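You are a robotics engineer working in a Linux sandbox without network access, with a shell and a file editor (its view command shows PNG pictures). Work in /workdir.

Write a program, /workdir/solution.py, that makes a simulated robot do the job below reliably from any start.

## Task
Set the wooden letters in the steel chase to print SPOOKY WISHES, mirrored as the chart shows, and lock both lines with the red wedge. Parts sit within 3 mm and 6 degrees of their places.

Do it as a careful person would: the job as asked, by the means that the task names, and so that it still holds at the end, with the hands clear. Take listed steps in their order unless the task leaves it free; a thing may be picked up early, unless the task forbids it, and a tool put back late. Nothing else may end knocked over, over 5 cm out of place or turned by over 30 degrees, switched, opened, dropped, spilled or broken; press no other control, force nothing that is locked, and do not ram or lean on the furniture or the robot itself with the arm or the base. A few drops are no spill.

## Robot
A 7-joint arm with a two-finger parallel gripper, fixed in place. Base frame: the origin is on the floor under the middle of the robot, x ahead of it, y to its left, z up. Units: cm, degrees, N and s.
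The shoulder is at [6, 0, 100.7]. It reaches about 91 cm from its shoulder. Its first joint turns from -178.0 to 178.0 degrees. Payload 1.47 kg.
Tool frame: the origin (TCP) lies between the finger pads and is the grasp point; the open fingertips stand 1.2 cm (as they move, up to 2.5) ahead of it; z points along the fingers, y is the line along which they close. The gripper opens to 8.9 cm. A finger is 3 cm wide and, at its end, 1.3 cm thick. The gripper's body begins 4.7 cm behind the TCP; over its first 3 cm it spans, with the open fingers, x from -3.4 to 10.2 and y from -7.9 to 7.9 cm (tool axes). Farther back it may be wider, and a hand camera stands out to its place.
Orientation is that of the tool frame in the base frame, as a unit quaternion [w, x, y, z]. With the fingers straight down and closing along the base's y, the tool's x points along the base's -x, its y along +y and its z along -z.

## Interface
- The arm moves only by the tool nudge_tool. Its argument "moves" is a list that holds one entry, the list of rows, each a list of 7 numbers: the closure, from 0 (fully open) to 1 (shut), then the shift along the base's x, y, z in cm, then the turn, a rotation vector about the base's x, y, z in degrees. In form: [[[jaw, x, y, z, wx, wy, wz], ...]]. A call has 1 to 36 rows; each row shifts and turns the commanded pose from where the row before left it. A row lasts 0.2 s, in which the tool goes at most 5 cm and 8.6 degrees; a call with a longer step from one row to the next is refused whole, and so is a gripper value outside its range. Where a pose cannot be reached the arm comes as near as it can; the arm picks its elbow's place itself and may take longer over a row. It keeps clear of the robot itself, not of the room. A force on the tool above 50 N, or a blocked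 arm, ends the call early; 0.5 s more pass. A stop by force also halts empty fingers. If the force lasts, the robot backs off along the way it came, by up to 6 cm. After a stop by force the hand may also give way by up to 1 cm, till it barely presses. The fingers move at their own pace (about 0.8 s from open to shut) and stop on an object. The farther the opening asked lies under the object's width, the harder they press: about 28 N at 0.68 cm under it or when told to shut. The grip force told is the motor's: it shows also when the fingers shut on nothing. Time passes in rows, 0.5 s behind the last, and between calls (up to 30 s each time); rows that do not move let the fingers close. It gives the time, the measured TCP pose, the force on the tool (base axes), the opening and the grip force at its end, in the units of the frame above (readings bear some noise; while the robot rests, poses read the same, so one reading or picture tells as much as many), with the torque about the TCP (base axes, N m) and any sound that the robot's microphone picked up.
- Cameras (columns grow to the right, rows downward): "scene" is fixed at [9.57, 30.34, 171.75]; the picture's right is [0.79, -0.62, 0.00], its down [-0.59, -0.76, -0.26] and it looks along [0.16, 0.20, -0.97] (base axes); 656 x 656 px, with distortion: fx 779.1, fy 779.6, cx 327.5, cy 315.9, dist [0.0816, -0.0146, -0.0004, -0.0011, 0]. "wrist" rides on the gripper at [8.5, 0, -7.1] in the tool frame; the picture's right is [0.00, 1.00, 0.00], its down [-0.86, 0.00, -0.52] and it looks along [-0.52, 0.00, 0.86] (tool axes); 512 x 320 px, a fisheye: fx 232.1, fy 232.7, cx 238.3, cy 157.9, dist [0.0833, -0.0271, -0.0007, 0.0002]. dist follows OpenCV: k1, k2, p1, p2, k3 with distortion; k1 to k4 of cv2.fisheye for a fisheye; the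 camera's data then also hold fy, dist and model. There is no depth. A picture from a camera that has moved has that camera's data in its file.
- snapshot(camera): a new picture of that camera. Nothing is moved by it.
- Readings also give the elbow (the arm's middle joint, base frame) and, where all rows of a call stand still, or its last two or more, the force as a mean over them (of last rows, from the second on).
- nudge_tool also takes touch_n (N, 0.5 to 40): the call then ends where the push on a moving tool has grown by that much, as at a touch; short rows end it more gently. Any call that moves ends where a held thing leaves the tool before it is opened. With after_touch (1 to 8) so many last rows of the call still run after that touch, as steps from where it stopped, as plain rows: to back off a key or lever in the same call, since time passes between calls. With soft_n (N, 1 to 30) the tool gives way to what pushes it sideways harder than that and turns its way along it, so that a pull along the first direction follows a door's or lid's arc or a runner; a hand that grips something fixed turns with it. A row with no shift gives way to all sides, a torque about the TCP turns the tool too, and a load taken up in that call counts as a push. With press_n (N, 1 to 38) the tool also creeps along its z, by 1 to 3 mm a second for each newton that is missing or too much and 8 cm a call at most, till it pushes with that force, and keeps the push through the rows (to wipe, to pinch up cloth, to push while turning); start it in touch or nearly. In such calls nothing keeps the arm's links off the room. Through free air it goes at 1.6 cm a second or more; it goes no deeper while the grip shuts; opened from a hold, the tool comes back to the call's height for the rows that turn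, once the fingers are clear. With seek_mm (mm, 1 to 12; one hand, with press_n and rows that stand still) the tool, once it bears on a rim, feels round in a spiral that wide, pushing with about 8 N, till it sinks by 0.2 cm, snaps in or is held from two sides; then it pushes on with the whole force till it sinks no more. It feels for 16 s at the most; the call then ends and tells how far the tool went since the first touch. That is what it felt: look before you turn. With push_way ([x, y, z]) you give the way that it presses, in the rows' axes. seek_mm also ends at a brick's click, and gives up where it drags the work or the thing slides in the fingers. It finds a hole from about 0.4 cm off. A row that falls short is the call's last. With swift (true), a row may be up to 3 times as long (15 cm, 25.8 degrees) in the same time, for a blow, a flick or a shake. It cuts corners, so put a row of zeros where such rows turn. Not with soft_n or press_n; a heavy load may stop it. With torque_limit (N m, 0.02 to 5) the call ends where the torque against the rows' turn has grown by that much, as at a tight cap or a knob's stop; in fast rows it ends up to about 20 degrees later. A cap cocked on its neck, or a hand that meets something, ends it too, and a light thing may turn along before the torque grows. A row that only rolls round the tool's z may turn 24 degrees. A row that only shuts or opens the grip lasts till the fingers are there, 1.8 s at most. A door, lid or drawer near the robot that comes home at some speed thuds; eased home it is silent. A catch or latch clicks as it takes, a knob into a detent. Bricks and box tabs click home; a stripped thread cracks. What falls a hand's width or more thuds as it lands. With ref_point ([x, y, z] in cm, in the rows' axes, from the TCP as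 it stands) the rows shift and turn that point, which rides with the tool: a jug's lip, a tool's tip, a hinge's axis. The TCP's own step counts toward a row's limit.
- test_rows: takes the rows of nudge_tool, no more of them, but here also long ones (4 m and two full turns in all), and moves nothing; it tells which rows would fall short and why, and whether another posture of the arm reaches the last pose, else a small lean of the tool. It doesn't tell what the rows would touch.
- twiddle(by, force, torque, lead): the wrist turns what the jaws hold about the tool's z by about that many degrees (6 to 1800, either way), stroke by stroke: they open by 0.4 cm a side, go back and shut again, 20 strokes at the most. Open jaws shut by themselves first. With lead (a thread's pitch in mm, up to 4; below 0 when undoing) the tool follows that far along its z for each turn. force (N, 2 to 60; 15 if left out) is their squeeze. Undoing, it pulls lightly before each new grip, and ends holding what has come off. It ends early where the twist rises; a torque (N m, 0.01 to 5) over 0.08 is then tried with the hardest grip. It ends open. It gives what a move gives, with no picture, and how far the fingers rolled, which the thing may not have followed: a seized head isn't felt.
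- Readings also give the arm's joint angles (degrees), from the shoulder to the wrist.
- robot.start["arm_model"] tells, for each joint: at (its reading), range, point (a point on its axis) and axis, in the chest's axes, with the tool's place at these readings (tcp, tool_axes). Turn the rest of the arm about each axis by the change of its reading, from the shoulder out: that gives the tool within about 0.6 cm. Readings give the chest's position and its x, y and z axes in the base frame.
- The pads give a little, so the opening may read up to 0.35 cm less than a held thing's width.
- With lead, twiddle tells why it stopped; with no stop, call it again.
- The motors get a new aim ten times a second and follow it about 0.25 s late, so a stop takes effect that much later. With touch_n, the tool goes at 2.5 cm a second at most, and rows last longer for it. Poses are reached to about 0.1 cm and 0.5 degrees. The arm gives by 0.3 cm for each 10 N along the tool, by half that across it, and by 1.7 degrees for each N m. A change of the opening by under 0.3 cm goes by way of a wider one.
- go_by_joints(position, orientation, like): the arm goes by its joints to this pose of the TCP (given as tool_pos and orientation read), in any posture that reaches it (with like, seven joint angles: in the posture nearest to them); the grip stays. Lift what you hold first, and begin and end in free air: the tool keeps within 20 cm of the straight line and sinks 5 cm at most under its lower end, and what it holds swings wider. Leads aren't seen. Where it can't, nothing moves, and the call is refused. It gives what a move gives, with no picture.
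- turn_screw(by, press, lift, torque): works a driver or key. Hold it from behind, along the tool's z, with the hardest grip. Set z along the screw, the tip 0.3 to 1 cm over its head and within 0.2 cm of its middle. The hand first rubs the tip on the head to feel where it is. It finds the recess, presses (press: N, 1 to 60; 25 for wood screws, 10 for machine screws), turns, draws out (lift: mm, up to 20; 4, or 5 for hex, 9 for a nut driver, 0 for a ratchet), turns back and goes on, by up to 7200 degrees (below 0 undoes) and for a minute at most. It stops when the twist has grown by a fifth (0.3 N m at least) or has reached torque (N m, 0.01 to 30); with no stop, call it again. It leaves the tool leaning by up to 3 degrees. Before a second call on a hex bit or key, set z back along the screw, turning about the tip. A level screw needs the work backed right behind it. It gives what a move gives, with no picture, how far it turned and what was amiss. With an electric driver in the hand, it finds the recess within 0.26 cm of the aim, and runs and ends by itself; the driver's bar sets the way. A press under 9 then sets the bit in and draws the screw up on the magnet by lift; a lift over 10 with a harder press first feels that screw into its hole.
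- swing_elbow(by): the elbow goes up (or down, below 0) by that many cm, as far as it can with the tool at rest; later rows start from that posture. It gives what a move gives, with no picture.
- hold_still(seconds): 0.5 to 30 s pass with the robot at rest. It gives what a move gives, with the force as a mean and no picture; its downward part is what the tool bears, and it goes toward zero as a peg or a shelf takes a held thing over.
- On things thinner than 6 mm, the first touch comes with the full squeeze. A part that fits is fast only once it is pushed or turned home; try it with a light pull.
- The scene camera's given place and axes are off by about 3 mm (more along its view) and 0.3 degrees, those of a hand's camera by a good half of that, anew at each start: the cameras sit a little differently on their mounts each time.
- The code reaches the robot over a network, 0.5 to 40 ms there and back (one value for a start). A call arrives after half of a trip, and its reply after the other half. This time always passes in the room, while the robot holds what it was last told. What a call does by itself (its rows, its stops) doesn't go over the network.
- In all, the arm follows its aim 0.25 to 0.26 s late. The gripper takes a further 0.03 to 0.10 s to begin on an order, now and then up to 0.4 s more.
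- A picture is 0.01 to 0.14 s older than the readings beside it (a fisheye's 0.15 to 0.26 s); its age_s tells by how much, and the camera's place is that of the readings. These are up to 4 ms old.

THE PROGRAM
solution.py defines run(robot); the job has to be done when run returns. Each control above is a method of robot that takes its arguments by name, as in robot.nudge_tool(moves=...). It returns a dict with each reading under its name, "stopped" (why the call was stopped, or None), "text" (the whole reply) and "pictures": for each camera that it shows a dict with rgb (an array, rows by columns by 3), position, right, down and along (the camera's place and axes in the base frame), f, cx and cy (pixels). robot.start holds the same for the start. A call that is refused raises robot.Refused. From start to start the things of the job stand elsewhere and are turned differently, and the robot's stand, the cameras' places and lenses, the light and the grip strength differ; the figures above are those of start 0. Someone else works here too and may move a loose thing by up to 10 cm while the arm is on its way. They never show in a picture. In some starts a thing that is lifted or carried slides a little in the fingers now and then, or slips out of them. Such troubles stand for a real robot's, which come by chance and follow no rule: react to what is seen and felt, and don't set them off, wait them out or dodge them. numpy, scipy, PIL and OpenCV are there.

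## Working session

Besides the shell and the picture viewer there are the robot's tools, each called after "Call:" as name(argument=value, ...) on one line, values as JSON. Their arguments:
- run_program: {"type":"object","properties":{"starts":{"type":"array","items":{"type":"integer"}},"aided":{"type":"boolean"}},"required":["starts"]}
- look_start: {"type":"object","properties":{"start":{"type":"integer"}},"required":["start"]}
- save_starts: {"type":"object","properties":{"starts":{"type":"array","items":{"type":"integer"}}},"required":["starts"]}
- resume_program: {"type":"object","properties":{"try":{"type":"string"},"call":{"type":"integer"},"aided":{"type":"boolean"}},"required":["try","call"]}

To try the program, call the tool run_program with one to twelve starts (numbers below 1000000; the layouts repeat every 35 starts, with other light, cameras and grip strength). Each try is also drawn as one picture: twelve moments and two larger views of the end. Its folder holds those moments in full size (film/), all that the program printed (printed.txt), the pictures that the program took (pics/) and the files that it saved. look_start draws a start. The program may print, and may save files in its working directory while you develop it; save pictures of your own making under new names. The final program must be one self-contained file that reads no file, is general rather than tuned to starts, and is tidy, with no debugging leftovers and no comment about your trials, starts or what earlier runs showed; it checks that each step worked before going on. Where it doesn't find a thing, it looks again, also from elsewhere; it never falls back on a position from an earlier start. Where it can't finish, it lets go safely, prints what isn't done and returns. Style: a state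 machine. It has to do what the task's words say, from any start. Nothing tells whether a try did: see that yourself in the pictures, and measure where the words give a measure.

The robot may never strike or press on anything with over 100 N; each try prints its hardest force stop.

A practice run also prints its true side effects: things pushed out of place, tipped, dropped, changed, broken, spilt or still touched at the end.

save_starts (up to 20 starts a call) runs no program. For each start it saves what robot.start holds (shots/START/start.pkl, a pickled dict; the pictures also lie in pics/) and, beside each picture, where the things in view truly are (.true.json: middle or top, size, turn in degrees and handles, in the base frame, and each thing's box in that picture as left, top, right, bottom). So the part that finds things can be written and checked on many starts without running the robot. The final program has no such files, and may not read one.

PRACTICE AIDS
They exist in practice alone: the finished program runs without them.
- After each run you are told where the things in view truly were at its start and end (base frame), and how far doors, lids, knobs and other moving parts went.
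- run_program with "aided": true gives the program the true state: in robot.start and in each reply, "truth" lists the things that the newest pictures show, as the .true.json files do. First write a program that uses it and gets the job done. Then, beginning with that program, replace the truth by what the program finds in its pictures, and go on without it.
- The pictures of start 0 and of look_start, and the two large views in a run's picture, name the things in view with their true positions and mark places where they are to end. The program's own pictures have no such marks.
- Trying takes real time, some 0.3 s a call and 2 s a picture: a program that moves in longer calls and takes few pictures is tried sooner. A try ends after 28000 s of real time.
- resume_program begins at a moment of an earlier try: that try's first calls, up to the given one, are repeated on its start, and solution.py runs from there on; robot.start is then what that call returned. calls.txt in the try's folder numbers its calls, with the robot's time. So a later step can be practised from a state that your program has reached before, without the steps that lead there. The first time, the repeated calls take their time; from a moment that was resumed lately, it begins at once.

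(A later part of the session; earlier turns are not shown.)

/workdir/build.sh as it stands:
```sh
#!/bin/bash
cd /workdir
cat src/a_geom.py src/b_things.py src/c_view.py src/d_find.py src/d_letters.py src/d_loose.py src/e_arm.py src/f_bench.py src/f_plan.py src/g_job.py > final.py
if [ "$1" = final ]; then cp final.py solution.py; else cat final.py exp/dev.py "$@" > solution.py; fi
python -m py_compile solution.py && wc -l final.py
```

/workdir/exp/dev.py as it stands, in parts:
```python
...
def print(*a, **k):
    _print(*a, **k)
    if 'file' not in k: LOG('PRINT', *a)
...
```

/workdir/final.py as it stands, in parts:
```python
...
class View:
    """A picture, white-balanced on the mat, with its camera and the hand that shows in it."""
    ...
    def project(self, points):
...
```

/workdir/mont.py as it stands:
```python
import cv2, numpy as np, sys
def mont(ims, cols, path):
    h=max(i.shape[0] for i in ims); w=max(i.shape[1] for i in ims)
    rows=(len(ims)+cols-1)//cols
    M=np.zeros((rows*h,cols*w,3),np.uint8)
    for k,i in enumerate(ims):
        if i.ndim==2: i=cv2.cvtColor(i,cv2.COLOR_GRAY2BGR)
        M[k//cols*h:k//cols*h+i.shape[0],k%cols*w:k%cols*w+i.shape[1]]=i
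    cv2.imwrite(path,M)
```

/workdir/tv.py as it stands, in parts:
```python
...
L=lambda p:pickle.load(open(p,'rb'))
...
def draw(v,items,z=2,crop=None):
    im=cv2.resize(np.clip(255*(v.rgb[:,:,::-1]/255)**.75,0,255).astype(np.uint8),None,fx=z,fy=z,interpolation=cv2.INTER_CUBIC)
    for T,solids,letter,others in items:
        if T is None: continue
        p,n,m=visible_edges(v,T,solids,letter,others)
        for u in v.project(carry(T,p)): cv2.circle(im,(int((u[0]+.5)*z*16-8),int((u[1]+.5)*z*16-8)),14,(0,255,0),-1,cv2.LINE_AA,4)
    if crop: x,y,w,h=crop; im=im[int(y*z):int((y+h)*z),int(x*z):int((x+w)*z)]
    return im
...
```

```bash
cd /workdir && cat src/g_job.py exp/dev.py t3.py tv.py
```

```text
# ---------------------------------------------------------------- the job

# Places in the chase's frame to look at: the usual ones, then those for a part that is still missing.
STATIONS = ((17, 10), (33, 12), (34, -1), (18, -1))
FAR_STATIONS = ((0, 0), (-15, 0), (10, 17), (26, 18), (41, 16), (42, 2), (26, 4), (-24, 8))
DODGES = (0.0, 0.0, 0.12, -0.12, 0.24, -0.24)  # across the line, try by try
MOST_STEPS, MOST_TROUBLES = 700, 30


class Job:
    """The state machine: each state does one step, checks it and returns the next state."""

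    def __init__(self, robot):
        self.robot, self.arm, self.bench = robot, Arm(robot), Bench()
        self.planner = Planner(self.arm, self.bench)
        self.views, self.leads, self.plan = [], [], None
        self.holding, self.done = False, False
        self.tries, self.searches, self.pushes = 0, 0, 0

    def run(self):
        state, troubles = self.locate, 0
        for _ in range(MOST_STEPS):
            try:
                state = state()
            except (Trouble, self.robot.Refused) as trouble:
                print(f"{state.__name__}: {trouble}")
                troubles += 1
                state = self.recover if troubles < MOST_TROUBLES else None
            if state is None:
                break
        self.retire()

    # ------------------------------------------------------------ shared steps

    def travel(self, goal):
        load = (self.plan.part, self.plan.grasp) if self.holding else ()
        self.arm.move(*self.planner.route(goal, *load))

    def look(self):
        view = self.arm.look()
        self.bench.absorb(view)
        self.views = self.views[-11:] + [view]
        return view

    def look_at(self, point, distance, unlike=None):
        """A new view of a point, or None if the hand can't get one."""
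        viewpoint = self.planner.viewpoint(point, distance, unlike)
        if viewpoint is None:
            return None
        self.travel(viewpoint)
        return self.look()

    def still_holds(self):
        return abs(self.arm.opening - self.plan.grasp.width) < 0.4

    def identify(self, colour, spot):
        """Looks at an unknown thing from two sides and notes it if it is one of the missing parts."""
        first = self.look_at(spot, 22)
        spots = [other for other in self.bench.strays([first] if first else [], colour) if np.linalg.norm(other - spot) < 4]
        names = {name for name in self.bench.missing() if colour_of(name) == colour}
        if not spots or not names:
            return
        views = [view for view in (first, self.look_at(spots[0], 20, first.eye)) if view]
        heights = (0, HOLDER_FLOOR) if self.bench.local(spot)[0] > 13 else (0, BED, RIM, BED + TYPE_HIGH)
        found = [(*find_loose(views, name, spots[0], self.bench.scene(), heights), name)
                 for name in names if name in self.bench.missing()]
        likeness, T, name = max(found, key=lambda result: result[0], default=(0, None, None))
        if likeness > 0.55:
            self.bench.loose.append(Part(name, T))

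    # ------------------------------------------------------------ finding things

    def locate(self):
        """Finds the chase and the chart from high above."""
        picture = self.robot.snapshot(camera="scene")["pictures"]["scene"]
        mat = find_mat([View(picture, camera_of(picture))])
        bearings = [bearing_of((self.arm.tool if mat is None else mat)[:3, 3] - ARM_ROOT), 75, 40, 5, -30, -65]
        for count, bearing in enumerate(bearings):
            outlook = level(ARM_ROOT, bearing) @ down([40, 0, 6], 180, 28)
            (self.arm.move if count else self.arm.elbow_up)(outlook)
            views = [self.arm.look()]
            mat = find_mat(views)
            chase = None if mat is None else find_chase(views, mat)
            for x, y in () if chase is None else ((-1, -5), (-9, -8), (7, -8)):
                self.arm.move(chase @ down([x, y, 25], 270, 25))
                views.append(self.arm.look())
                chart = find_chart(views[-1:], chase)
                if chart is not None and (closer := find_chase(views[-1:], chase)) is not None:
                    self.bench.chase, self.bench.chart = closer, chart
                    return self.survey
        print("the chase and its chart were not found")
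        return None

    def survey(self):
        """Reads the letters on the mat and finds the wedge's holder."""
        for x, y in STATIONS:
            self.look_at(carry(self.bench.chase, [x, y, 1]), 27)
        self.bench.holder = find_holder(self.views, self.bench.chase, placed(self.bench.chart, CHART))
        return self.search

    def search(self):
        """Looks for missing parts: where one was lost, at unknown things, then all over the bench."""
        for point in self.leads:
            self.look_at(point, 24)
        self.leads, examined = [], []
        for station in (None, *FAR_STATIONS, *STATIONS):
            if station and self.bench.missing():
                self.look_at(carry(self.bench.chase, [*station, 1]), 25)
            for colour in ("red", "wood"):
                for spot in self.bench.strays(self.views, colour):
                    sought = any(colour_of(name) == colour for name in self.bench.missing())
                    if sought and all(np.linalg.norm(spot - other) > 2.5 for other in examined):
                        examined.append(spot)
                        self.identify(colour, spot)
        self.searches = self.searches + 1 if self.bench.missing() else 0
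        return self.choose

    # ------------------------------------------------------------ fetching a part

    def plan_for(self, part, line):
        """Straight into the chase if that can be done; else upright, or to a better place, on the mat."""
        wanted = (part.name, line) in self.bench.wanted()
        return (wanted and self.planner.into_chase(part, line)
                or tilt_of(part.pose) > 45 and self.planner.onto_mat(part, line, righting=True)
                or self.planner.onto_mat(part, line))

    def choose(self):
        """Picks the next part and the way to move it."""
        wanted = dict(self.bench.wanted())
        if not wanted:
            return self.inspect
        if self.bench.missing() and self.searches < 2:
            return self.search
        on_chase = [part for part in self.bench.loose if np.all(abs(self.bench.local(part.middle)[:2]) < (8.3, 5.1))]
        parts = on_chase or [part for part in self.bench.loose if part.name in wanted]
        parts.sort(key=lambda part: (wanted.get(part.name) or 0, np.linalg.norm(part.middle - self.arm.aim[:3, 3])))
        neighbours = [other for part in parts for other in self.bench.loose
                      if other is not part and np.linalg.norm(other.middle - part.middle) < 6]
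        for part in parts + neighbours:
            self.plan = self.plan_for(part, wanted.get(part.name))
            if self.plan:
                self.tries = 0
                return self.approach
        print(f"no way was found to fetch {' or '.join(wanted)}")
        return None

    def approach(self):
        """Goes over the part and makes sure, from close by, what it is and where."""
        part = self.plan.part
        self.arm.grip(self.plan.opening)
        self.travel(raised(self.plan.pick, APPROACH))
        view = self.look()
        if part in self.bench.loose:
            others = self.bench.scene(part)
            spread = (0.3, 0.3, 0, 0, 0, 3) if part.trust or part.name == WEDGE else (0.15, 0.15, 0, 0, 0, 2)
            part.pose = fit([view], part.pose, SHAPES[part.name], spread, others, part.name)[0]
            if Sight([view], part.name, part.middle, others).likeness(part.pose) < 0.5:
                self.bench.loose.remove(part)
        if part not in self.bench.loose:
            self.leads.append(part.middle)
            return self.choose
        self.plan = self.plan_for(part, self.plan.line)
        if not self.plan:
            return self.choose
        distance, angle = apart(self.arm.aim, raised(self.plan.pick, APPROACH))
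        self.tries += 1
        return self.grasp if distance < 2.5 and angle < 25 or self.tries > 3 else self.approach

    def grasp(self):
        plan = self.plan
        if abs(self.arm.opening - plan.opening) > 0.25:
            self.arm.grip(plan.opening)
        self.travel(raised(plan.pick, APPROACH))
        self.planner.failed.append(plan.pick)
        if self.arm.feel(plan.pick, 5, 0.35) > 0.3:
            raise Trouble(f"the fingers met something on the way down to {plan.part.name}")
        self.arm.grip(plan.grasp.width - 0.8)
        if not self.still_holds():
            raise Trouble(f"the fingers did not close on {plan.part.name}")
        self.planner.failed.pop()
        self.holding, self.tries = True, 0
        self.arm.move(raised(self.arm.aim, APPROACH), step=1.0, rest=0)
        return self.bring

    def bring(self):
        self.travel(raised(self.plan.goal @ self.plan.grasp.tool, HOVER))
        if not self.still_holds():
            raise Trouble(f"{self.plan.part.name} has left the fingers")
        return self.align

    # ------------------------------------------------------------ setting it

    def refit_chase(self, view, extra=()):
        """Moves the chase, with what is set in it, to where this view shows it."""
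        bench = self.bench
        others = [item for item in bench.scene(self.plan.part) if item[1] not in CHASE] + list(extra)
        T, share = fit([view], bench.chase, CHASE, (0.25, 0.25, 0, 0, 0, 0.3), others)
        if share > 0.4:
            for part in bench.lines[0] + bench.lines[1]:
                part.pose = T @ inv(bench.chase) @ part.pose
            bench.chase = T

    def align(self):
        """Sees how the part sits in the fingers and where its place is, and aims anew."""
        plan, part, view = self.plan, self.plan.part, self.arm.look(empty=False)
        expected = view.tool @ inv(plan.grasp.tool)
        part.pose = find_held(view, part.name, expected, self.bench.scene(part))[1]
        plan.grasp = held = Grasp(inv(part.pose) @ view.tool, plan.grasp.width)
        if plan.final and self.tries < len(DODGES):
            self.refit_chase(view, placed(part.pose, SHAPES[part.name]))
            plan = self.planner.into_chase(part, plan.line, held)
        elif plan.final or not self.planner.choose(part, [(0, plan)], held=True):
            plan = None
        plan = plan or self.planner.onto_mat(part, self.plan.line, held)
        if plan is None:
            raise Trouble(f"no place was found for {part.name} as it is held")
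        self.plan = plan
        distance, angle = apart(self.arm.aim, raised(plan.goal @ plan.grasp.tool, HOVER))
        if distance > 2.0 or angle > 12:
            return self.bring
        return self.insert if plan.final else self.set_down

    def insert(self):
        """Lowers the part into the chase by feel; on the rim it lifts it again for another try."""
        plan, (along, across) = self.plan, self.bench.chase[:3, :2].T
        seat = pose(across * DODGES[self.tries]) @ plan.goal @ plan.grasp.tool
        self.tries += 1
        self.arm.move(raised(seat, HOVER), step=0.6, rest=0)
        short = self.arm.feel(raised(seat, 0.1), 5)
        if not self.still_holds():
            raise Trouble(f"{plan.part.name} has left the fingers")
        if plan.part.name == WEDGE and short < 0.8:
            return self.lock
        if short > 0.45:
            self.arm.move(raised(self.arm.aim, HOVER - short), step=0.6)
            return self.align
        if short > 0.15:
            self.arm.move(raised(self.arm.aim, 0.12), rest=0)
        if abs(plan.grasp.tool[1, 1]) > 0.7 or not self.bench.lines[plan.line]:
            gap = self.bench.line_end(plan.line) - self.bench.local(plan.goal[:3, 3])[0] - WIDTHS[plan.part.name] / 2
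            self.arm.feel(pose(along * (gap + self.bench.slack(plan.line) + 0.2)) @ self.arm.aim, 4, 0.12)
        return self.release

    def lock(self):
        """Pushes the wedge home."""
        seat = self.plan.goal @ self.plan.grasp.tool
        if self.arm.feel(raised(self.arm.aim, seat[2, 3] - self.arm.aim[2, 3] - 0.9), 20, 0.1) > 1.2:
            self.arm.move(raised(self.arm.aim, HOVER), step=0.6)
            return self.align
        return self.release

    def set_down(self):
        rest = self.plan.goal @ self.plan.grasp.tool
        self.arm.move(raised(rest, HOVER), step=0.6, rest=0)
        if self.arm.feel(raised(rest, -0.1), 4) > 0.8:
            raise Trouble(f"{self.plan.part.name} met something on its way down")
        return self.release

    def release(self):
        plan, part = self.plan, self.plan.part
        shift = (self.arm.tool @ inv(plan.grasp.tool))[:3, 3] - plan.goal[:3, 3]
        along = self.bench.chase[:3, 0]
        part.pose = pose(along * (shift @ along) if plan.final else shift * [1, 1, 0]) @ plan.goal
        part.trust = 0.0
        self.arm.grip(plan.grasp.width + RELEASE)
        self.holding, self.pushes, self.views = False, 0, []
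        self.arm.move(raised(self.arm.aim, APPROACH), step=0.8)
        return self.check if plan.final else self.choose

    def seated(self, view, part, line):
        """The part's pose if this view shows it standing square in its line, or the wedge in its slot."""
        if part.name == WEDGE:
            T, share = fit([view], part.pose, SHAPES[WEDGE], (0.2, 0.2, 0.2, 0, 0, 2), self.bench.scene(part))
            distance, angle = apart(T, self.bench.chase @ WEDGE_PLACE)
            return T if share > 0.5 and distance < 0.4 and angle < 5 else None
        T, score = match_letter(view, part.name, part.pose)
        square = abs(self.bench.local(T[:3, 3])[1] - LINES[line][0]) < 0.25 and apart(T, self.bench.chase)[1] < 8
        return T if score > 0.75 and square else None

    def check(self):
        """Makes sure that the part stands in the chase, and that its line has no gap."""
        bench, part, line = self.bench, self.plan.part, self.plan.line
        if part in bench.loose:
            bench.loose.remove(part)
            if line is None:
                bench.wedge = part
            else:
                bench.lines[line].append(part)
        view = self.arm.look()
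        self.refit_chase(view, placed(part.pose, SHAPES[part.name]))
        T = self.seated(view, part, line)
        if T is None and (view := self.look_at(part.middle, 20)):
            self.refit_chase(view, placed(part.pose, SHAPES[part.name]))
            T = self.seated(view, part, line)
        if T is None:
            bench.wedge = None
            bench.lines = tuple([other for other in parts if other is not part] for parts in bench.lines)
            raise Trouble(f"{part.name} does not stand in its place")
        if line is not None:
            part.pose = bench.chase @ pose([bench.local(T[:3, 3])[0], LINES[line][0], BED])
            if bench.slack(line) > 0.22 and self.pushes < 2:
                return self.close_gap
        return self.choose

    def close_gap(self):
        """Pushes a line together with the shut fingers."""
        part, along = self.plan.part, self.bench.chase[:3, 0]
        self.pushes += 1
        self.arm.grip(0)
        behind = self.planner.push(part)
        if behind is None:
            return self.choose
        self.travel(raised(behind, HOVER))
        if self.arm.feel(behind, 4, 0.35) < 0.3:
            slack = self.bench.slack(self.plan.line)
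            short = self.arm.feel(pose(along * (slack + 0.55)) @ behind, 5, 0.15)
            part.pose = pose(along * np.clip(slack + 0.2 - short, 0, slack)) @ part.pose
            self.arm.move(pose(-along * 0.3) @ self.arm.aim, rest=0)
        self.arm.move(raised(self.arm.aim, HOVER), step=0.8, rest=0)
        self.arm.grip(5.0)
        return self.check

    # ------------------------------------------------------------ ending

    def inspect(self):
        """Reads both lines and the wedge once more from above."""
        bench = self.bench
        self.arm.grip(WIDEST)
        wrong = [(part, line) for line in (0, 1) for part in bench.lines[line]] + [(bench.wedge, None)]
        eye = None
        for x in (0, -3, 3):
            view = wrong and self.look_at(carry(bench.chase, [x, 0, 2]), 22, eye)
            if view:
                self.refit_chase(view, placed(bench.wedge.pose, SHAPES[WEDGE]))
                wrong, eye = [(part, line) for part, line in wrong if self.seated(view, part, line) is None], view.eye
        self.done = not wrong
        if wrong:
            print("not seen in place:", *(part.name for part, _ in wrong))
        return None

    def recover(self):
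        """After trouble: goes on with a part that is still held, or frees the hand and looks again."""
        if self.bench.chase is None:
            return self.locate
        if self.holding and self.still_holds():
            self.arm.move(raised(self.arm.aim, 2), step=0.8)
            self.tries += 1
            return self.align
        if self.holding:
            self.holding, self.views = False, []
            self.bench.loose.remove(self.plan.part)
            self.leads.append(np.r_[self.arm.tool[:2, 3], BENCH_HEIGHT + 1])
        elif self.plan and self.arm.opening < self.plan.opening - 0.5:
            self.arm.grip(self.plan.opening)
        if self.arm.aim[2, 3] < BENCH_HEIGHT + 10:
            self.arm.move(raised(self.arm.aim, APPROACH), step=0.8)
        return self.choose

    def retire(self):
        """Puts down what is held, takes the hand clear and says what is left undone."""
        try:
            if self.holding:
                self.arm.feel(raised(self.arm.aim, BENCH_HEIGHT - self.arm.aim[2, 3]), 4, 0.3)
                self.arm.grip(self.arm.opening + RELEASE)
            self.arm.move(raised(self.arm.aim, max(0.0, BENCH_HEIGHT + 22 - self.arm.aim[2, 3])), step=2.0)
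        except (Trouble, self.robot.Refused) as trouble:
            print(f"retire: {trouble}")
        if self.done:
            print("SPOOKY WISHES is set and locked.")
        else:
            lines = " / ".join("".join(part.name for part in parts) or "-" for parts in self.bench.lines)
            print(f"Not finished. Set so far: {lines}; the wedge is {'in' if self.bench.wedge else 'not in'}.")


def run(robot):
    Job(robot).run()


# ================================================================ development wrapper
import pickle, time, traceback
np.set_printoptions(suppress=True, precision=2, linewidth=200)
_log = open('log.txt', 'w'); _J = None; _n = [0]; _t = [0.0]
def LOG(*a): print(*a, file=_log, flush=True)
def _uv(T):
    C = _J.bench.chase
    if C is None: return '%s yaw %.1f' % (T[:3, 3], yaw_of(T))
    return '%s yaw %.1f tilt %.0f' % (carry(inv(C), T[:3, 3]), wrap(yaw_of(T) - yaw_of(C)), tilt_of(T))
class Spy:
    def __init__(s, r): s.r = r; s.start = r.start; s.Refused = r.Refused; s.calls = 0; s.truth = None
    def __getattr__(s, name):
        def f(**k):
            out = getattr(s.r, name)(**k); s.calls += 1
            if name == 'snapshot': s.pic = out['pictures'][k['camera']]; s.truth = out.get('truth')
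            elif name == 'test_rows':
                if 'would fall short' in out: LOG('    #%d test' % s.calls, str(out['would fall short'])[:140])
            else:
                _t[0] = out['time']; w, *v = out['orientation']; T = pose(out['tool_pos'], Rotation.from_quat([*v, w]).as_matrix())
                C = _J.bench.chase; R = np.eye(3) if C is None else C[:3, :3]
                LOG('    #%d %.0fs' % (s.calls, out['time']), name if name != 'nudge_tool' else 'n%d' % len(k['moves'][0]), k.get('touch_n', ''), _uv(T), 'F', (np.array(out['ft_force']) @ R).round(0), 'op', out['opening'],
                    'J', np.round(out['joint angles']).astype(int)[[2, 5, 6]], (out['stopped'] or '')[:70], 'SHORT' * ('out of reach' in out['text']), *[v for k2, v in out.items() if 'sound' in k2])
            return out
        return f
def _wrap_state(name):
    f = getattr(Job, name)
    def g(self):
        p = self.plan; t0 = time.process_time()
        LOG('%s %s' % (name.upper(), p.part.name if p else ''))
        r = f(self); p = self.plan
        if name in ('choose', 'approach', 'align') and p: LOG('  plan', p.part.name, _uv(p.part.pose), '| G', p.grasp.tool[:3, 3], 'yaw %.1f tilt %.1f' % (yaw_of(p.grasp.tool), 180 - tilt_of(p.grasp.tool)), 'op %.1f' % p.opening, '| goal', _uv(p.goal), p.final, 'cpu %.1f' % (time.process_time() - t0))
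        if name in ('survey', 'search'): LOG('  loose', *['%s%s%.0f/%.2f' % (q.name, self.bench.local(q.middle)[:2].round(0), tilt_of(q.pose), q.trust) for q in self.bench.loose], 'missing', self.bench.missing())
        if name == 'locate' and self.bench.chase is not None: LOG('  chase', self.bench.chase[:3, 3], yaw_of(self.bench.chase), 'chart', _uv(self.bench.chart))
        if name == 'check' and p.line is not None: LOG('  slack %.2f' % self.bench.slack(p.line))
        return r
    g.__name__ = name; setattr(Job, name, g)
for _s in 'locate survey search choose approach grasp bring align insert lock set_down release check close_gap inspect recover retire'.split():
    _wrap_state(_s)
_look = Arm.look
def _look2(self, empty=True):
    v = _look(self, empty); _n[0] += 1; b = _J.bench; P = lambda q: (q.name, q.pose, q.trust)
    pickle.dump(dict(pic=self.robot.pic, camera=v.camera, tool=v.tool, opening=self.opening, truth=self.robot.truth, chase=b.chase, chart=b.chart, holder=b.holder,
                     loose=[P(q) for q in b.loose], lines=[[P(q) for q in l] for l in b.lines], plan=_J.plan and (P(_J.plan.part), _J.plan.grasp.tool, _J.plan.goal, _J.plan.line)), open('v%03d.pkl' % _n[0], 'wb'))
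    LOG('    #%d view %d' % (self.robot.calls, _n[0]), np.median(self.mount_errors, 0) if _n[0] in (1, 12) and self.mount_errors else '')
    return v
Arm.look = _look2
def _spy(name, show):
    f = globals()[name]
    def g(*a, **k):
        r = f(*a, **k); LOG('     ', name, show(a, r)); return r
    globals()[name] = g
_spy('find_held', lambda a, r: '%.2f moved %s %s' % (r[0], (inv(a[2]) @ r[1])[:3, 3], turn_of(inv(a[2]) @ r[1])))
_spy('find_loose', lambda a, r: '%s %.2f %s' % (a[1], r[0], _uv(r[1])))
_print = print
def print(*a, **k):
    _print(*a, **k)
    if 'file' not in k: LOG('PRINT', *a)
def run(robot):
    global _J
    _J = Job(Spy(robot))
    try: _J.run()
    except Exception: print(traceback.format_exc()[-900:])
    print('time %.0f calls %d views %d' % (_t[0], _J.robot.calls, _n[0]))
from tv import *
from types import SimpleNamespace as NS
print(turn_of(MOUNT),turn_of(NOM)); print([len(p) for p in hand_points(28)],len(points_of('S')),len(grasps_on('S',(0,0,1))),len(grasps_on(WEDGE,(0,0,1))))
for s in (0,4,7): st=L(f'shots/{s}/start.pkl'); print(roll_of(toolof(st)),st['joint angles'][6])
W=L('world010.pkl')
def world(s):
    C,K,H,Tw=W[s]; b=Bench(); b.chase,b.chart,b.holder=C,K,H
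    for x in json.load(open(f'shots/{s}/pics/000_scene.true.json'))['things']:
        if 'letter' in x['name']: b.loose.append(Part(x['name'].split()[1].upper(),level([*x['centre'][:2],75],x['yaw'])))
        if 'wedge' in x['name']: b.loose.append(Part(WEDGE,Tw if x['tilt']>5 else level([*x['centre'][:2],x['foot_top_z'][0]],x['yaw'])))
    return b
if __name__=='__main__':
  for s in W:
    b=world(s); arm=NS(aim=b.chase@down([20,0,20],270,22),opening=4.,can_reach=lambda st:True); P=Planner(arm,b); t0=time.time(); out=[]
    for _ in range(16):
        if not b.wanted(): break
        name,line=b.wanted()[0]; part=[p for p in b.loose if p.name==name][0]
        plan=P.into_chase(part,line) or (tilt_of(part.pose)>45 and P.onto_mat(part,line,righting=True)) or P.onto_mat(part,line)
        if not plan: out.append(name+' NONE'); break
        g=plan.grasp.tool; pit=np.degrees(np.arcsin(plan.pick[2,0]))
        try:
            arm.opening=plan.opening; r1=P.route(raised(plan.pick,APPROACH)); arm.aim=raised(plan.pick,APPROACH); arm.opening=plan.grasp.width
            r2=P.route(raised(plan.goal@g,HOVER),part,plan.grasp); arm.aim=raised(plan.goal@g,HOVER); hh=max((T@inv(g))[2,3] for T in r2)-75
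        except Trouble: hh=-1
        intr=b.intrusion(hand_at(plan.pick,plan.opening)[1])
        out.append('%s%s%s%d h%.0f%s'%(name[0],'' if plan.final else '>mat','x' if abs(g[1,1])<.7 else '|',round(pit),hh,' i%.0f'%intr if intr>.5 else ''))
        if plan.final:
            b.loose.remove(part)
            if line is None: b.wedge=part
            else: part.pose=b.chase@slots(line)[len(b.lines[line])][1]; b.lines[line].append(part)
        else: part.pose=plan.goal
    print(s,', '.join(out),round(time.time()-t0))
import pickle,json,time,glob,sys
for f in sorted(glob.glob('src/[a-g]_*.py')): exec(compile(open(f).read(),f,'exec'))
from mont import mont
L=lambda p:pickle.load(open(p,'rb'))
def toolof(c):
    q=c['orientation']; return pose(c['tool_pos'],Rotation.from_quat([*q[1:],q[0]]).as_matrix())
def mkview(f,fix=np.eye(4)):
    c=L(f); T=toolof(c); o=c['opening'] or 8.9
    v=View(c,T@fix@inv(T)@camera_of(c),placed(T,finger_shape(o)+link_shape(o))); v.tool=T; v.c=c; v.opening=o; return v
def draw(v,items,z=2,crop=None):
    im=cv2.resize(np.clip(255*(v.rgb[:,:,::-1]/255)**.75,0,255).astype(np.uint8),None,fx=z,fy=z,interpolation=cv2.INTER_CUBIC)
    for T,solids,letter,others in items:
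        if T is None: continue
        p,n,m=visible_edges(v,T,solids,letter,others)
        for u in v.project(carry(T,p)): cv2.circle(im,(int((u[0]+.5)*z*16-8),int((u[1]+.5)*z*16-8)),14,(0,255,0),-1,cv2.LINE_AA,4)
    if crop: x,y,w,h=crop; im=im[int(y*z):int((y+h)*z),int(x*z):int((x+w)*z)]
    return im
NOM=pose([8.48,0,-7.05],np.column_stack([Y,[-np.cos(np.radians(31.1)),0,-np.sin(np.radians(31.1))],[-np.sin(np.radians(31.1)),0,np.cos(np.radians(31.1))]]))
def mkview(f,fix=np.eye(4)):
    c=L(f); T=toolof(c); o=c['opening'] or 8.9
    T[:3,3]=(T[:3,3]+(camera_of(c)@inv(NOM))[:3,3])/2
    v=View(c,T@fix@NOM,T,o); v.c=c; v.opening=o; return v
np.set_printoptions(suppress=True,precision=2,linewidth=150)
def ff(v):
    h=v.hand; v.hand=placed(v.tool,link_shape(v.opening))
    T,share=fit([v],v.tool,finger_shape(v.opening),(.3,.3,.3,0,0,0),others=(),axes=v.tool,reaches=(7,5,3,2)); v.hand=h
    return inv(T)@v.tool,share
```

View /workdir/start0/pics/000_scene.png

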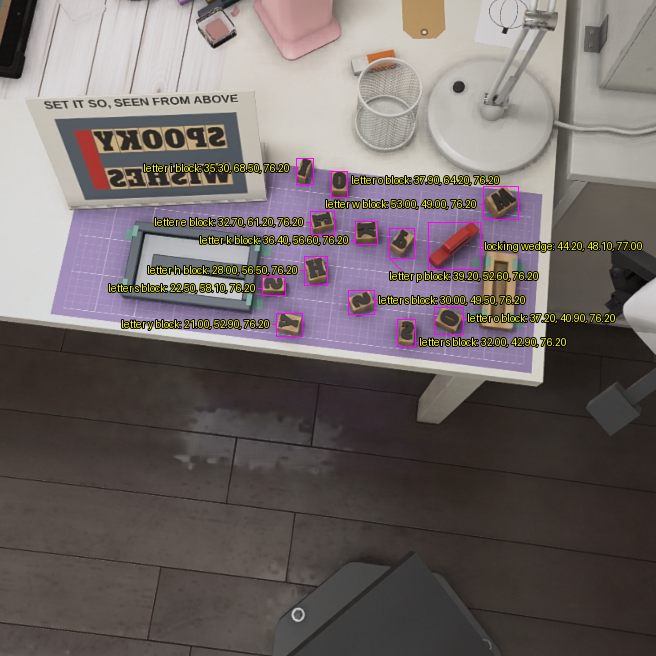

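```bash
cd /workdir && ./build.sh && ls runs | tail -5 && cat mont.py
```

```text
1668 final.py
010_start29
010_start3
010_start32
010_start4
010_start5
import cv2, numpy as np, sys
def mont(ims, cols, path):
    h=max(i.shape[0] for i in ims); w=max(i.shape[1] for i in ims)
    rows=(len(ims)+cols-1)//cols
    M=np.zeros((rows*h,cols*w,3),np.uint8)
    for k,i in enumerate(ims):
        if i.ndim==2: i=cv2.cvtColor(i,cv2.COLOR_GRAY2BGR)
        M[k//cols*h:k//cols*h+i.shape[0],k%cols*w:k%cols*w+i.shape[1]]=i
    cv2.imwrite(path,M)
```

Call:
run_program(starts=[0], aided=true)

```text
start 0: the program ran to its end; ended at 1941 s after 1459 calls; force stops 0; side effects: none; picture: runs/011_start0/film.png
truly, at the start (base frame, cm): letter s block middle [32.0, 42.9, 76.2], turned 135.0 degrees; letter p block middle [39.2, 52.6, 76.2], turned 106.0 degrees; letter o block middle [37.9, 64.2, 76.2], turned -40.0 degrees; letter o block middle [37.2, 40.9, 76.2], turned -156.0 degrees; letter k block middle [36.4, 56.6, 76.2], turned 55.0 degrees; letter y block middle [21.0, 52.9, 76.2], turned 39.0 degrees; letter w block middle [53.0, 49.0, 76.2], turned 176.0 degrees; letter i block middle [35.3, 68.5, 76.2], turned 122.0 degrees; letter s block middle [22.5, 58.1, 76.2], turned 51.0 degrees; letter h block middle [28.0, 56.5, 76.2], turned 158.0 degrees; letter e block middle [32.7, 61.2, 76.2], turned 66.0 degrees; letter s block middle [30.0, 49.5, 76.2], turned 74.0 degrees; locking wedge middle [44.2, 48.1, 77.0], turned 93.0 degrees
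truly, at the end (base frame, cm): letter s block middle [32.0, 42.9, 76.2], turned 135.0 degrees; letter p block middle [39.2, 52.6, 76.2], turned 106.0 degrees; letter o block middle [37.9, 64.2, 76.2], turned -40.0 degrees; letter o block middle [37.2, 40.9, 76.2], turned -156.0 degrees; letter k block middle [36.4, 56.6, 76.2], turned 55.0 degrees; letter y block middle [21.0, 52.9, 76.2], turned 39.0 degrees; letter w block middle [53.0, 49.0, 76.2], turned 176.0 degrees; letter i block middle [35.3, 68.5, 76.2], turned 122.0 degrees; letter s block middle [21.8, 64.1, 76.7], turned -45.0 degrees; letter h block middle [28.0, 56.5, 76.2], turned 158.0 degrees; letter e block middle [32.7, 61.2, 76.2], turned 66.0 degrees; letter s block middle [21.5, 64.4, 79.0], turned -45.0 degrees; locking wedge middle [44.2, 48.1, 77.0], turned 93.0 degrees; type chart middle [20.7, 79.4, 83.1], turned -35.0 degrees; pen pot middle [48.4, 67.5, 79.9], turned 135.0 degrees; swing lid middle [49.1, 88.0, 88.7], turned to 0.0 degrees (shut 0.0, open 80.0)
truly, parts that move: desk lamp switch slides from 0 (shut) to 2 (open) mm: -0 at the start, -0 to -0 on the way, -0 at the end; swing lid turns from 0 (shut) to 80 (open) degrees: 0 at the start, 0 to 0 on the way, 0 at the end
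check: S does not stand in its place
Not finished. Set so far: - / -; the wedge is not in.
time 1941 calls 1459 views 342
```

```bash
cd /workdir && head -120 runs/011_start0/log.txt | cut -c1-210; ls runs/011_start0 | head -5; du -sh runs/011_start0
```

```text
LOCATE 
    #2 7s go_by_joints  [ 26.48  34.49 106.76] yaw -120.6 F [0. 0. 0.] op 8.9 J [ 22  49 -18]  
    #3 view 1 [ 0.    0.21 -0.01]
    #4 12s n12  [ 11.46  64.18 100.  ] yaw -135.0 F [ 0.  0. -0.] op 8.9 J [120  50  34]  
    #5 view 2 
  chase [16.01 66.83 75.  ] -45.210496509368795 chart [-5.49 12.18 -0.  ] yaw 10.0 tilt 0
SURVEY 
    #7 16s n12  [16.85  4.62 18.37] yaw -90.1 tilt 158 F [ 0. -0.  0.] op 8.9 J [126  39   8]  
    #8 view 3 
    #10 23s n10  [33.01  6.44 18.18] yaw -90.1 tilt 158 F [-1.  1.  1.] op 8.9 J [126  35 -11]  
    #11 view 4 
    #13 29s n9  [33.97 -6.18 18.28] yaw -89.9 tilt 158 F [ 1. -0. -0.] op 8.9 J [116  32  33]  
    #14 view 5 
    #16 36s n7  [18.01 -6.16 18.11] yaw -89.9 tilt 158 F [0. 0. 0.] op 8.9 J [118  31  37]  
    #17 view 6 
  loose W[39. 14.]0/0.83 Y[13. -6.]0/0.81 S[22. -2.]0/0.79 P[26.  7.]0/0.82 S[28. -5.]0/0.80 I[12. 15.]0/0.77 O[17. 14.]0/0.78 E[16.  8.]0/0.81 K[22.  7.]0/0.81 O[33. -3.]0/0.82 missing ['S', 'H', 'wedge']
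SEARCH 
    #19 43s n11  [33.56  1.92 13.58] yaw -89.9 tilt 158 F [-0.  0. -0.] op 8.9 J [131  24  -9]  
    #20 view 7 
    #22 50s n9  [33.18  7.01 13.04] yaw -90.1 tilt 175 F [1. 0. 1.] op 8.9 J [139  74  -9]  
    #23 view 8 
      find_loose wedge 0.83 [33.12  6.98 -0.  ] yaw 138.1 tilt 0
    #25 61s n12  [11.79 -6.93 13.92] yaw -90.3 tilt 158 F [-1.  0.  0.] op 8.9 J [124  27  32]  
    #26 view 9 
    #28 68s n8  [ 0.14 -5.35 16.16] yaw -90.0 tilt 158 F [ 0. -0.  0.] op 8.9 J [131  40  34]  
    #29 view 10 
  loose W[39. 14.]0/0.85 Y[13. -6.]0/0.83 S[22. -2.]0/0.83 P[26.  7.]0/0.84 S[28. -5.]0/0.83 I[12. 15.]0/0.78 O[17. 14.]0/0.80 E[16.  8.]0/0.82 K[22.  7.]0/0.85 O[33. -3.]0/0.82 wedge[33.  7.]0/0.00 H[16.  1.]0
CHOOSE 
  plan S [10.73 -1.5  -0.  ] yaw 94.7 tilt 0 | G [0.   0.   3.62] yaw -90.0 tilt 0.0 op 3.2 | goal [5.74 2.35 0.5 ] yaw 0.0 tilt 0 True cpu 0.6
APPROACH S
    #31 77s n1  [ 0.16 -5.35 16.16] yaw -90.0 tilt 158 F [1. 0. 0.] op 3.26 J [131  40  34]  
    #32 82s n22  [10.59 -1.33  6.72] yaw 4.6 tilt 180 F [-0.  1. -0.] op 3.26 J [152  54 -78]  
    #33 view 11 
  plan S [10.7  -1.51 -0.  ] yaw 95.6 tilt 0 | G [0.   0.   3.62] yaw -90.0 tilt 0.0 op 3.2 | goal [5.74 2.35 0.5 ] yaw 0.0 tilt 0 True cpu 1.1
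GRASP S
    #35 85s n6  [10.49 -1.38  6.63] yaw 5.6 tilt 180 F [-0.  0. -1.] op 3.26 J [152  54 -79]  
    #36 88s n9 5 [10.59 -1.47  3.57] yaw 5.6 tilt 180 F [-0. -0.  0.] op 3.26 J [153  51 -80]  
    #37 89s n1  [10.63 -1.45  3.58] yaw 5.6 tilt 180 F [-0.  0. -0.] op 1.83 J [153  51 -80]  
    #38 90s n5  [10.64 -1.57  6.7 ] yaw 5.6 tilt 180 F [-0.  0. -1.] op 1.83 J [151  54 -80]  
BRING S
    #39 94s n17  [5.7  2.35 6.85] yaw -89.8 tilt 180 F [ 0. -0. -0.] op 1.83 J [137  68  13]  
ALIGN S
    #40 view 12 [-0.    0.21 -0.  ]
      find_held 0.75 moved [-0.   -0.1   0.02] [-1.74  0.    0.08]
  plan S [5.78 2.43 3.28] yaw 0.1 tilt 2 | G [ 0.   -0.01  3.6 ] yaw -90.1 tilt 1.7 op 0.0 | goal [5.74 2.35 0.5 ] yaw 0.0 tilt 0 True cpu 0.3
INSERT S
    #42 96s n2  [5.79 2.3  6.76] yaw -90.4 tilt 178 F [-0.  0.  0.] op 1.83 J [136  64  13]  
    #43 98s n14 5 [5.76 2.31 5.12] yaw -90.5 tilt 178 F [ 0. -1.  0.] op 1.83 J [137  63  13] stopped in row 12: the force on the tool changed by as much as was ask 
    #44 100s n7  [5.88 2.43 7.16] yaw -90.4 tilt 178 F [-1. -1.  0.] op 1.83 J [136  65  13]  
ALIGN S
    #45 view 13 
      find_held 0.77 moved [ 0.   -0.01  0.01] [-0.61  0.    0.01]
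  plan S [5.79 2.43 3.5 ] yaw -0.1 tilt 1 | G [-0.   -0.03  3.59] yaw -90.1 tilt 2.4 op 0.0 | goal [5.74 2.35 0.5 ] yaw 0.0 tilt 0 True cpu 0.2
INSERT S
    #46 102s n2  [5.7  2.29 6.8 ] yaw -89.8 tilt 177 F [ 0. -0. -1.] op 1.83 J [136  64  13]  
    #47 104s n14 5 [5.7  2.23 5.25] yaw -89.8 tilt 177 F [-0. -1. -0.] op 1.83 J [136  62  12] stopped in row 11: the force on the tool changed by as much as was ask 
    #48 106s n6  [5.64 2.23 6.97] yaw -89.8 tilt 177 F [ 0.  0. -1.] op 1.83 J [135  64  13]  
ALIGN S
    #49 view 14 
      find_held 0.76 moved [0.   0.01 0.02] [-0.25  0.   -0.01]
  plan S [5.78 2.55 3.43] yaw 0.1 tilt 0 | G [-0.   -0.06  3.56] yaw -90.1 tilt 2.6 op 0.0 | goal [5.74 2.35 0.5 ] yaw 0.0 tilt 0 True cpu 0.2
INSERT S
    #50 107s n2  [5.67 2.49 6.79] yaw -90.0 tilt 177 F [ 0. -0. -0.] op 1.83 J [135  64  13]  
    #51 110s n14 5 [5.75 2.4  5.14] yaw -89.9 tilt 178 F [ 1. -0.  0.] op 1.83 J [136  62  12] stopped in row 11: the force on the tool changed by as much as was ask 
    #52 112s n7  [5.75 2.61 7.04] yaw -90.1 tilt 177 F [-0.  0. -0.] op 1.83 J [134  64  12]  
ALIGN S
    #53 view 15 
      find_held 0.76 moved [-0. -0.  0.] [-0.08 -0.    0.03]
  plan S [5.75 2.57 3.5 ] yaw 0.0 tilt 0 | G [-0.   -0.06  3.56] yaw -90.1 tilt 2.7 op 0.0 | goal [5.74 2.35 0.5 ] yaw 0.0 tilt 0 True cpu 0.2
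INSERT S
    #54 114s n2  [5.86 2.37 6.81] yaw -90.1 tilt 177 F [ 1. -0.  0.] op 1.83 J [134  63  13]  
    #55 117s n14 5 [5.67 2.29 4.3 ] yaw -90.1 tilt 177 F [ 0. -1.  3.] op 1.83 J [135  61  12]  
    #56 118s n5 4 [6.27 2.23 4.19] yaw -90.0 tilt 177 F [-3.  0.  1.] op 1.83 J [135  60  11]  
RELEASE S
    #57 119s n1  [6.31 2.12 4.29] yaw -90.0 tilt 177 F [-0. -1. -0.] op 2.39 J [135  60  11]  
    #58 121s n7  [6.3  2.39 7.2 ] yaw -90.0 tilt 177 F [ 0. -1.  0.] op 2.39 J [133  63  12]  
CHECK S
    #59 view 16 
    #61 124s n9  [ 6.26 -2.88 11.85] yaw -90.1 tilt 158 F [-0. -1.  1.] op 2.39 J [121  35  16]  
    #62 view 17 
PRINT check: S does not stand in its place
RECOVER S
CHOOSE S
  plan S [6.27 2.35 0.5 ] yaw 0.0 tilt 0 | G [-0.   -0.06  3.56] yaw -90.1 tilt 2.7 op 0.0 | goal [5.67 2.17 0.5 ] yaw 0.1 tilt 0 True cpu 0.0
SEARCH S
    #64 131s n8  [-0.28 -5.35 16.25] yaw -90.1 tilt 158 F [-1. -0.  1.] op 2.39 J [118  44  25]  
    #65 view 18 
    #67 137s n9  [-14.91  -5.18  16.35] yaw -90.2 tilt 158 F [-1.  1. -1.] op 2.39 J [125  63  40]  
    #68 view 19 
    #70 142s n11  [ 5.8  -3.3  13.65] yaw -90.1 tilt 158 F [-0.  1.  0.] op 2.39 J [119  37  17]  
    #71 view 20 
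    #73 148s n9  [10.1  11.78 16.05] yaw -90.1 tilt 158 F [-1.  0. -0.] op 2.39 J [128  50   9]  
    #74 view 21 
    #76 152s n6  [12.42  8.97 13.67] yaw -90.1 tilt 158 F [-0. -0.  0.] op 2.39 J [127  43   5]  
    #77 view 22 
    #79 157s n9  [26.02 12.65 16.3 ] yaw -90.1 tilt 158 F [-0. -1. -0.] op 2.39 J [128  43 -10]  
    #80 view 23 
    #82 160s n7  [40.94 10.82 16.39] yaw -90.1 tilt 158 F [-0. -0. -0.] op 2.39 J [128  40 -27]  
    #83 view 24 
    #85 164s n9  [41.96 -3.38 16.33] yaw -90.1 tilt 158 F [ 0.  0. -0.] op 2.39 J [ 87  25 -18]  
    #86 view 25 
    #88 173s n10  [26.13 -1.48 16.25] yaw -90.1 tilt 158 F [-1.  0. -0.] op 2.39 J [106  29  -2]  
    #89 view 26 
    #91 179s n7  [23.    1.99 13.79] yaw -90.1 tilt 158 F [-0.  0.  0.] op 2.39 J [120  30  -4]  
    #92 view 27 
    #94 185s n16  [-19.9    0.62  14.7 ] yaw -60.2 tilt 145 F [ 0.  0. -1.] op 2.39 J [135  39   7]  
    #95 view 28 
    #97 191s n15  [19.64  5.38 16.37] yaw -60.0 tilt 158 F [ 1. -0.  0.] op 2.39 J [135  38 -38]  
    #98 view 29 
    #100 194s n6  [17.34  3.1  13.79] yaw -60.0 tilt 158 F [-0. -0. -0.] op 2.39 J [137  32 -36]  
    #101 view 30 
    #103 198s n10  [35.47  7.36 16.12] yaw -59.9 tilt 158 F [-0. -0. -0.] op 2.39 J [135  42 -57]  
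    #104 view 31 
    #106 203s n9  [36.39 -5.54 16.27] yaw -59.9 tilt 158 F [ 0. -0.  0.] op 2.39 J [122  27 -38]  
    #107 view 32 
    #109 209s n7  [20.51 -5.51 16.15] yaw -59.9 tilt 158 F [ 0. -0.  0.] op 2.39 J [130  25 -19]  
    #110 view 33 
    #112 215s n6  [19.51 -2.76 13.67] yaw -59.9 tilt 158 F [ 0. -1.  0.] op 2.39 J [135  25 -32]  
    #113 view 34 
  loose W[39. 14.]0/0.82 Y[14. -6.]0/0.82 S[22. -2.]0/0.84 P[27.  7.]0/0.85 S[28. -5.]0/0.82 O[17. 14.]0/0.82 O[33. -3.]0/0.82 wedge[33.  7.]0/0.00 I[13. 15.]0/0.82 K[22.  7.]0/0.84 E[16.  8.]0/0.81 missing ['S
calls.txt
film
film.png
log.txt
pics
250M	runs/011_start0
```

```bash
cd /workdir && cat > vv.py <<'EOF'
from tv import *
def load(run,n):
    c=L(f'runs/{run}/v{n:03d}.pkl'); v=View(c['pic'],c['camera'],c['tool'],c['opening']); v.c=c; return v
def plain(v,z=2,crop=None): return draw(v,[],z,crop)
def around(v,p,w=160,h=120):
    u=v.project(np.array(p)); return (int(np.clip(u[0]-w/2,0,512-w)),int(np.clip(u[1]-h/2,0,320-h)),w,h)
def truth(v,name=''):
    C=v.c['chase']; t=v.c['truth']
    if t is None: return []
    if isinstance(t,dict): t=t.get('things',t)
    return [x for x in t if name in x['name']]
if __name__=='__main__':
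    run=sys.argv[1]; z=float(sys.argv[2]); ns=[int(a) for a in sys.argv[3:]]
    ims=[]
    for n in ns:
        im=plain(load(run,n),z); cv2.putText(im,str(n),(5,20),0,.7,(0,255,255),2); ims.append(im)
    mont(ims,2 if len(ims)<=6 else 3,'m.png')
EOF
python vv.py 011_start0 1.5 12 15 16 17; python -c "
from vv import *
for n in (12,15,16,17):
    v=load('011_start0',n); print(n,truth(v,'letter s')[:3])
" | cut -c1-900
```

```text
12 [{'name': 'letter s block', 'centre': [32.0, 42.9, 76.2], 'size': [1.8, 2.8, 2.3], 'yaw': 135.0, 'tilt': 0, 'foot_top_z': [75.0, 77.3]}, {'name': 'letter s block', 'centre': [21.7, 64.4, 79.5], 'size': [1.8, 2.8, 2.3], 'yaw': -45.0, 'tilt': 0, 'foot_top_z': [78.4, 80.7]}, {'name': 'letter s block', 'centre': [30.0, 49.5, 76.2], 'size': [1.8, 2.8, 2.3], 'yaw': 74.0, 'tilt': 0, 'foot_top_z': [75.0, 77.3]}]
15 [{'name': 'letter s block', 'centre': [32.0, 42.9, 76.2], 'size': [1.8, 2.8, 2.3], 'yaw': 135.0, 'tilt': 0, 'foot_top_z': [75.0, 77.3]}, {'name': 'letter s block', 'centre': [21.6, 64.5, 79.6], 'size': [1.8, 2.8, 2.3], 'yaw': -45.0, 'tilt': 3, 'foot_top_z': [78.3, 80.8]}, {'name': 'letter s block', 'centre': [30.0, 49.5, 76.2], 'size': [1.8, 2.8, 2.3], 'yaw': 74.0, 'tilt': 0, 'foot_top_z': [75.0, 77.3]}]
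16 [{'name': 'letter s block', 'centre': [32.0, 42.9, 76.2], 'size': [1.8, 2.8, 2.3], 'yaw': 135.0, 'tilt': 0, 'foot_top_z': [75.0, 77.3]}, {'name': 'letter s block', 'centre': [21.7, 64.0, 76.7], 'size': [1.8, 2.8, 2.3], 'yaw': -45.0, 'tilt': 0, 'foot_top_z': [75.5, 77.8]}, {'name': 'letter s block', 'centre': [30.0, 49.5, 76.2], 'size': [1.8, 2.8, 2.3], 'yaw': 74.0, 'tilt': 0, 'foot_top_z': [75.0, 77.3]}]
17 [{'name': 'letter s block', 'centre': [32.0, 42.9, 76.2], 'size': [1.8, 2.8, 2.3], 'yaw': 135.0, 'tilt': 0, 'foot_top_z': [75.0, 77.3]}, {'name': 'letter s block', 'centre': [21.7, 64.0, 76.7], 'size': [1.8, 2.8, 2.3], 'yaw': -45.0, 'tilt': 0, 'foot_top_z': [75.5, 77.8]}, {'name': 'letter s block', 'centre': [30.0, 49.5, 76.2], 'size': [1.8, 2.8, 2.3], 'yaw': 74.0, 'tilt': 0, 'foot_top_z': [75.0, 77.3]}]
```

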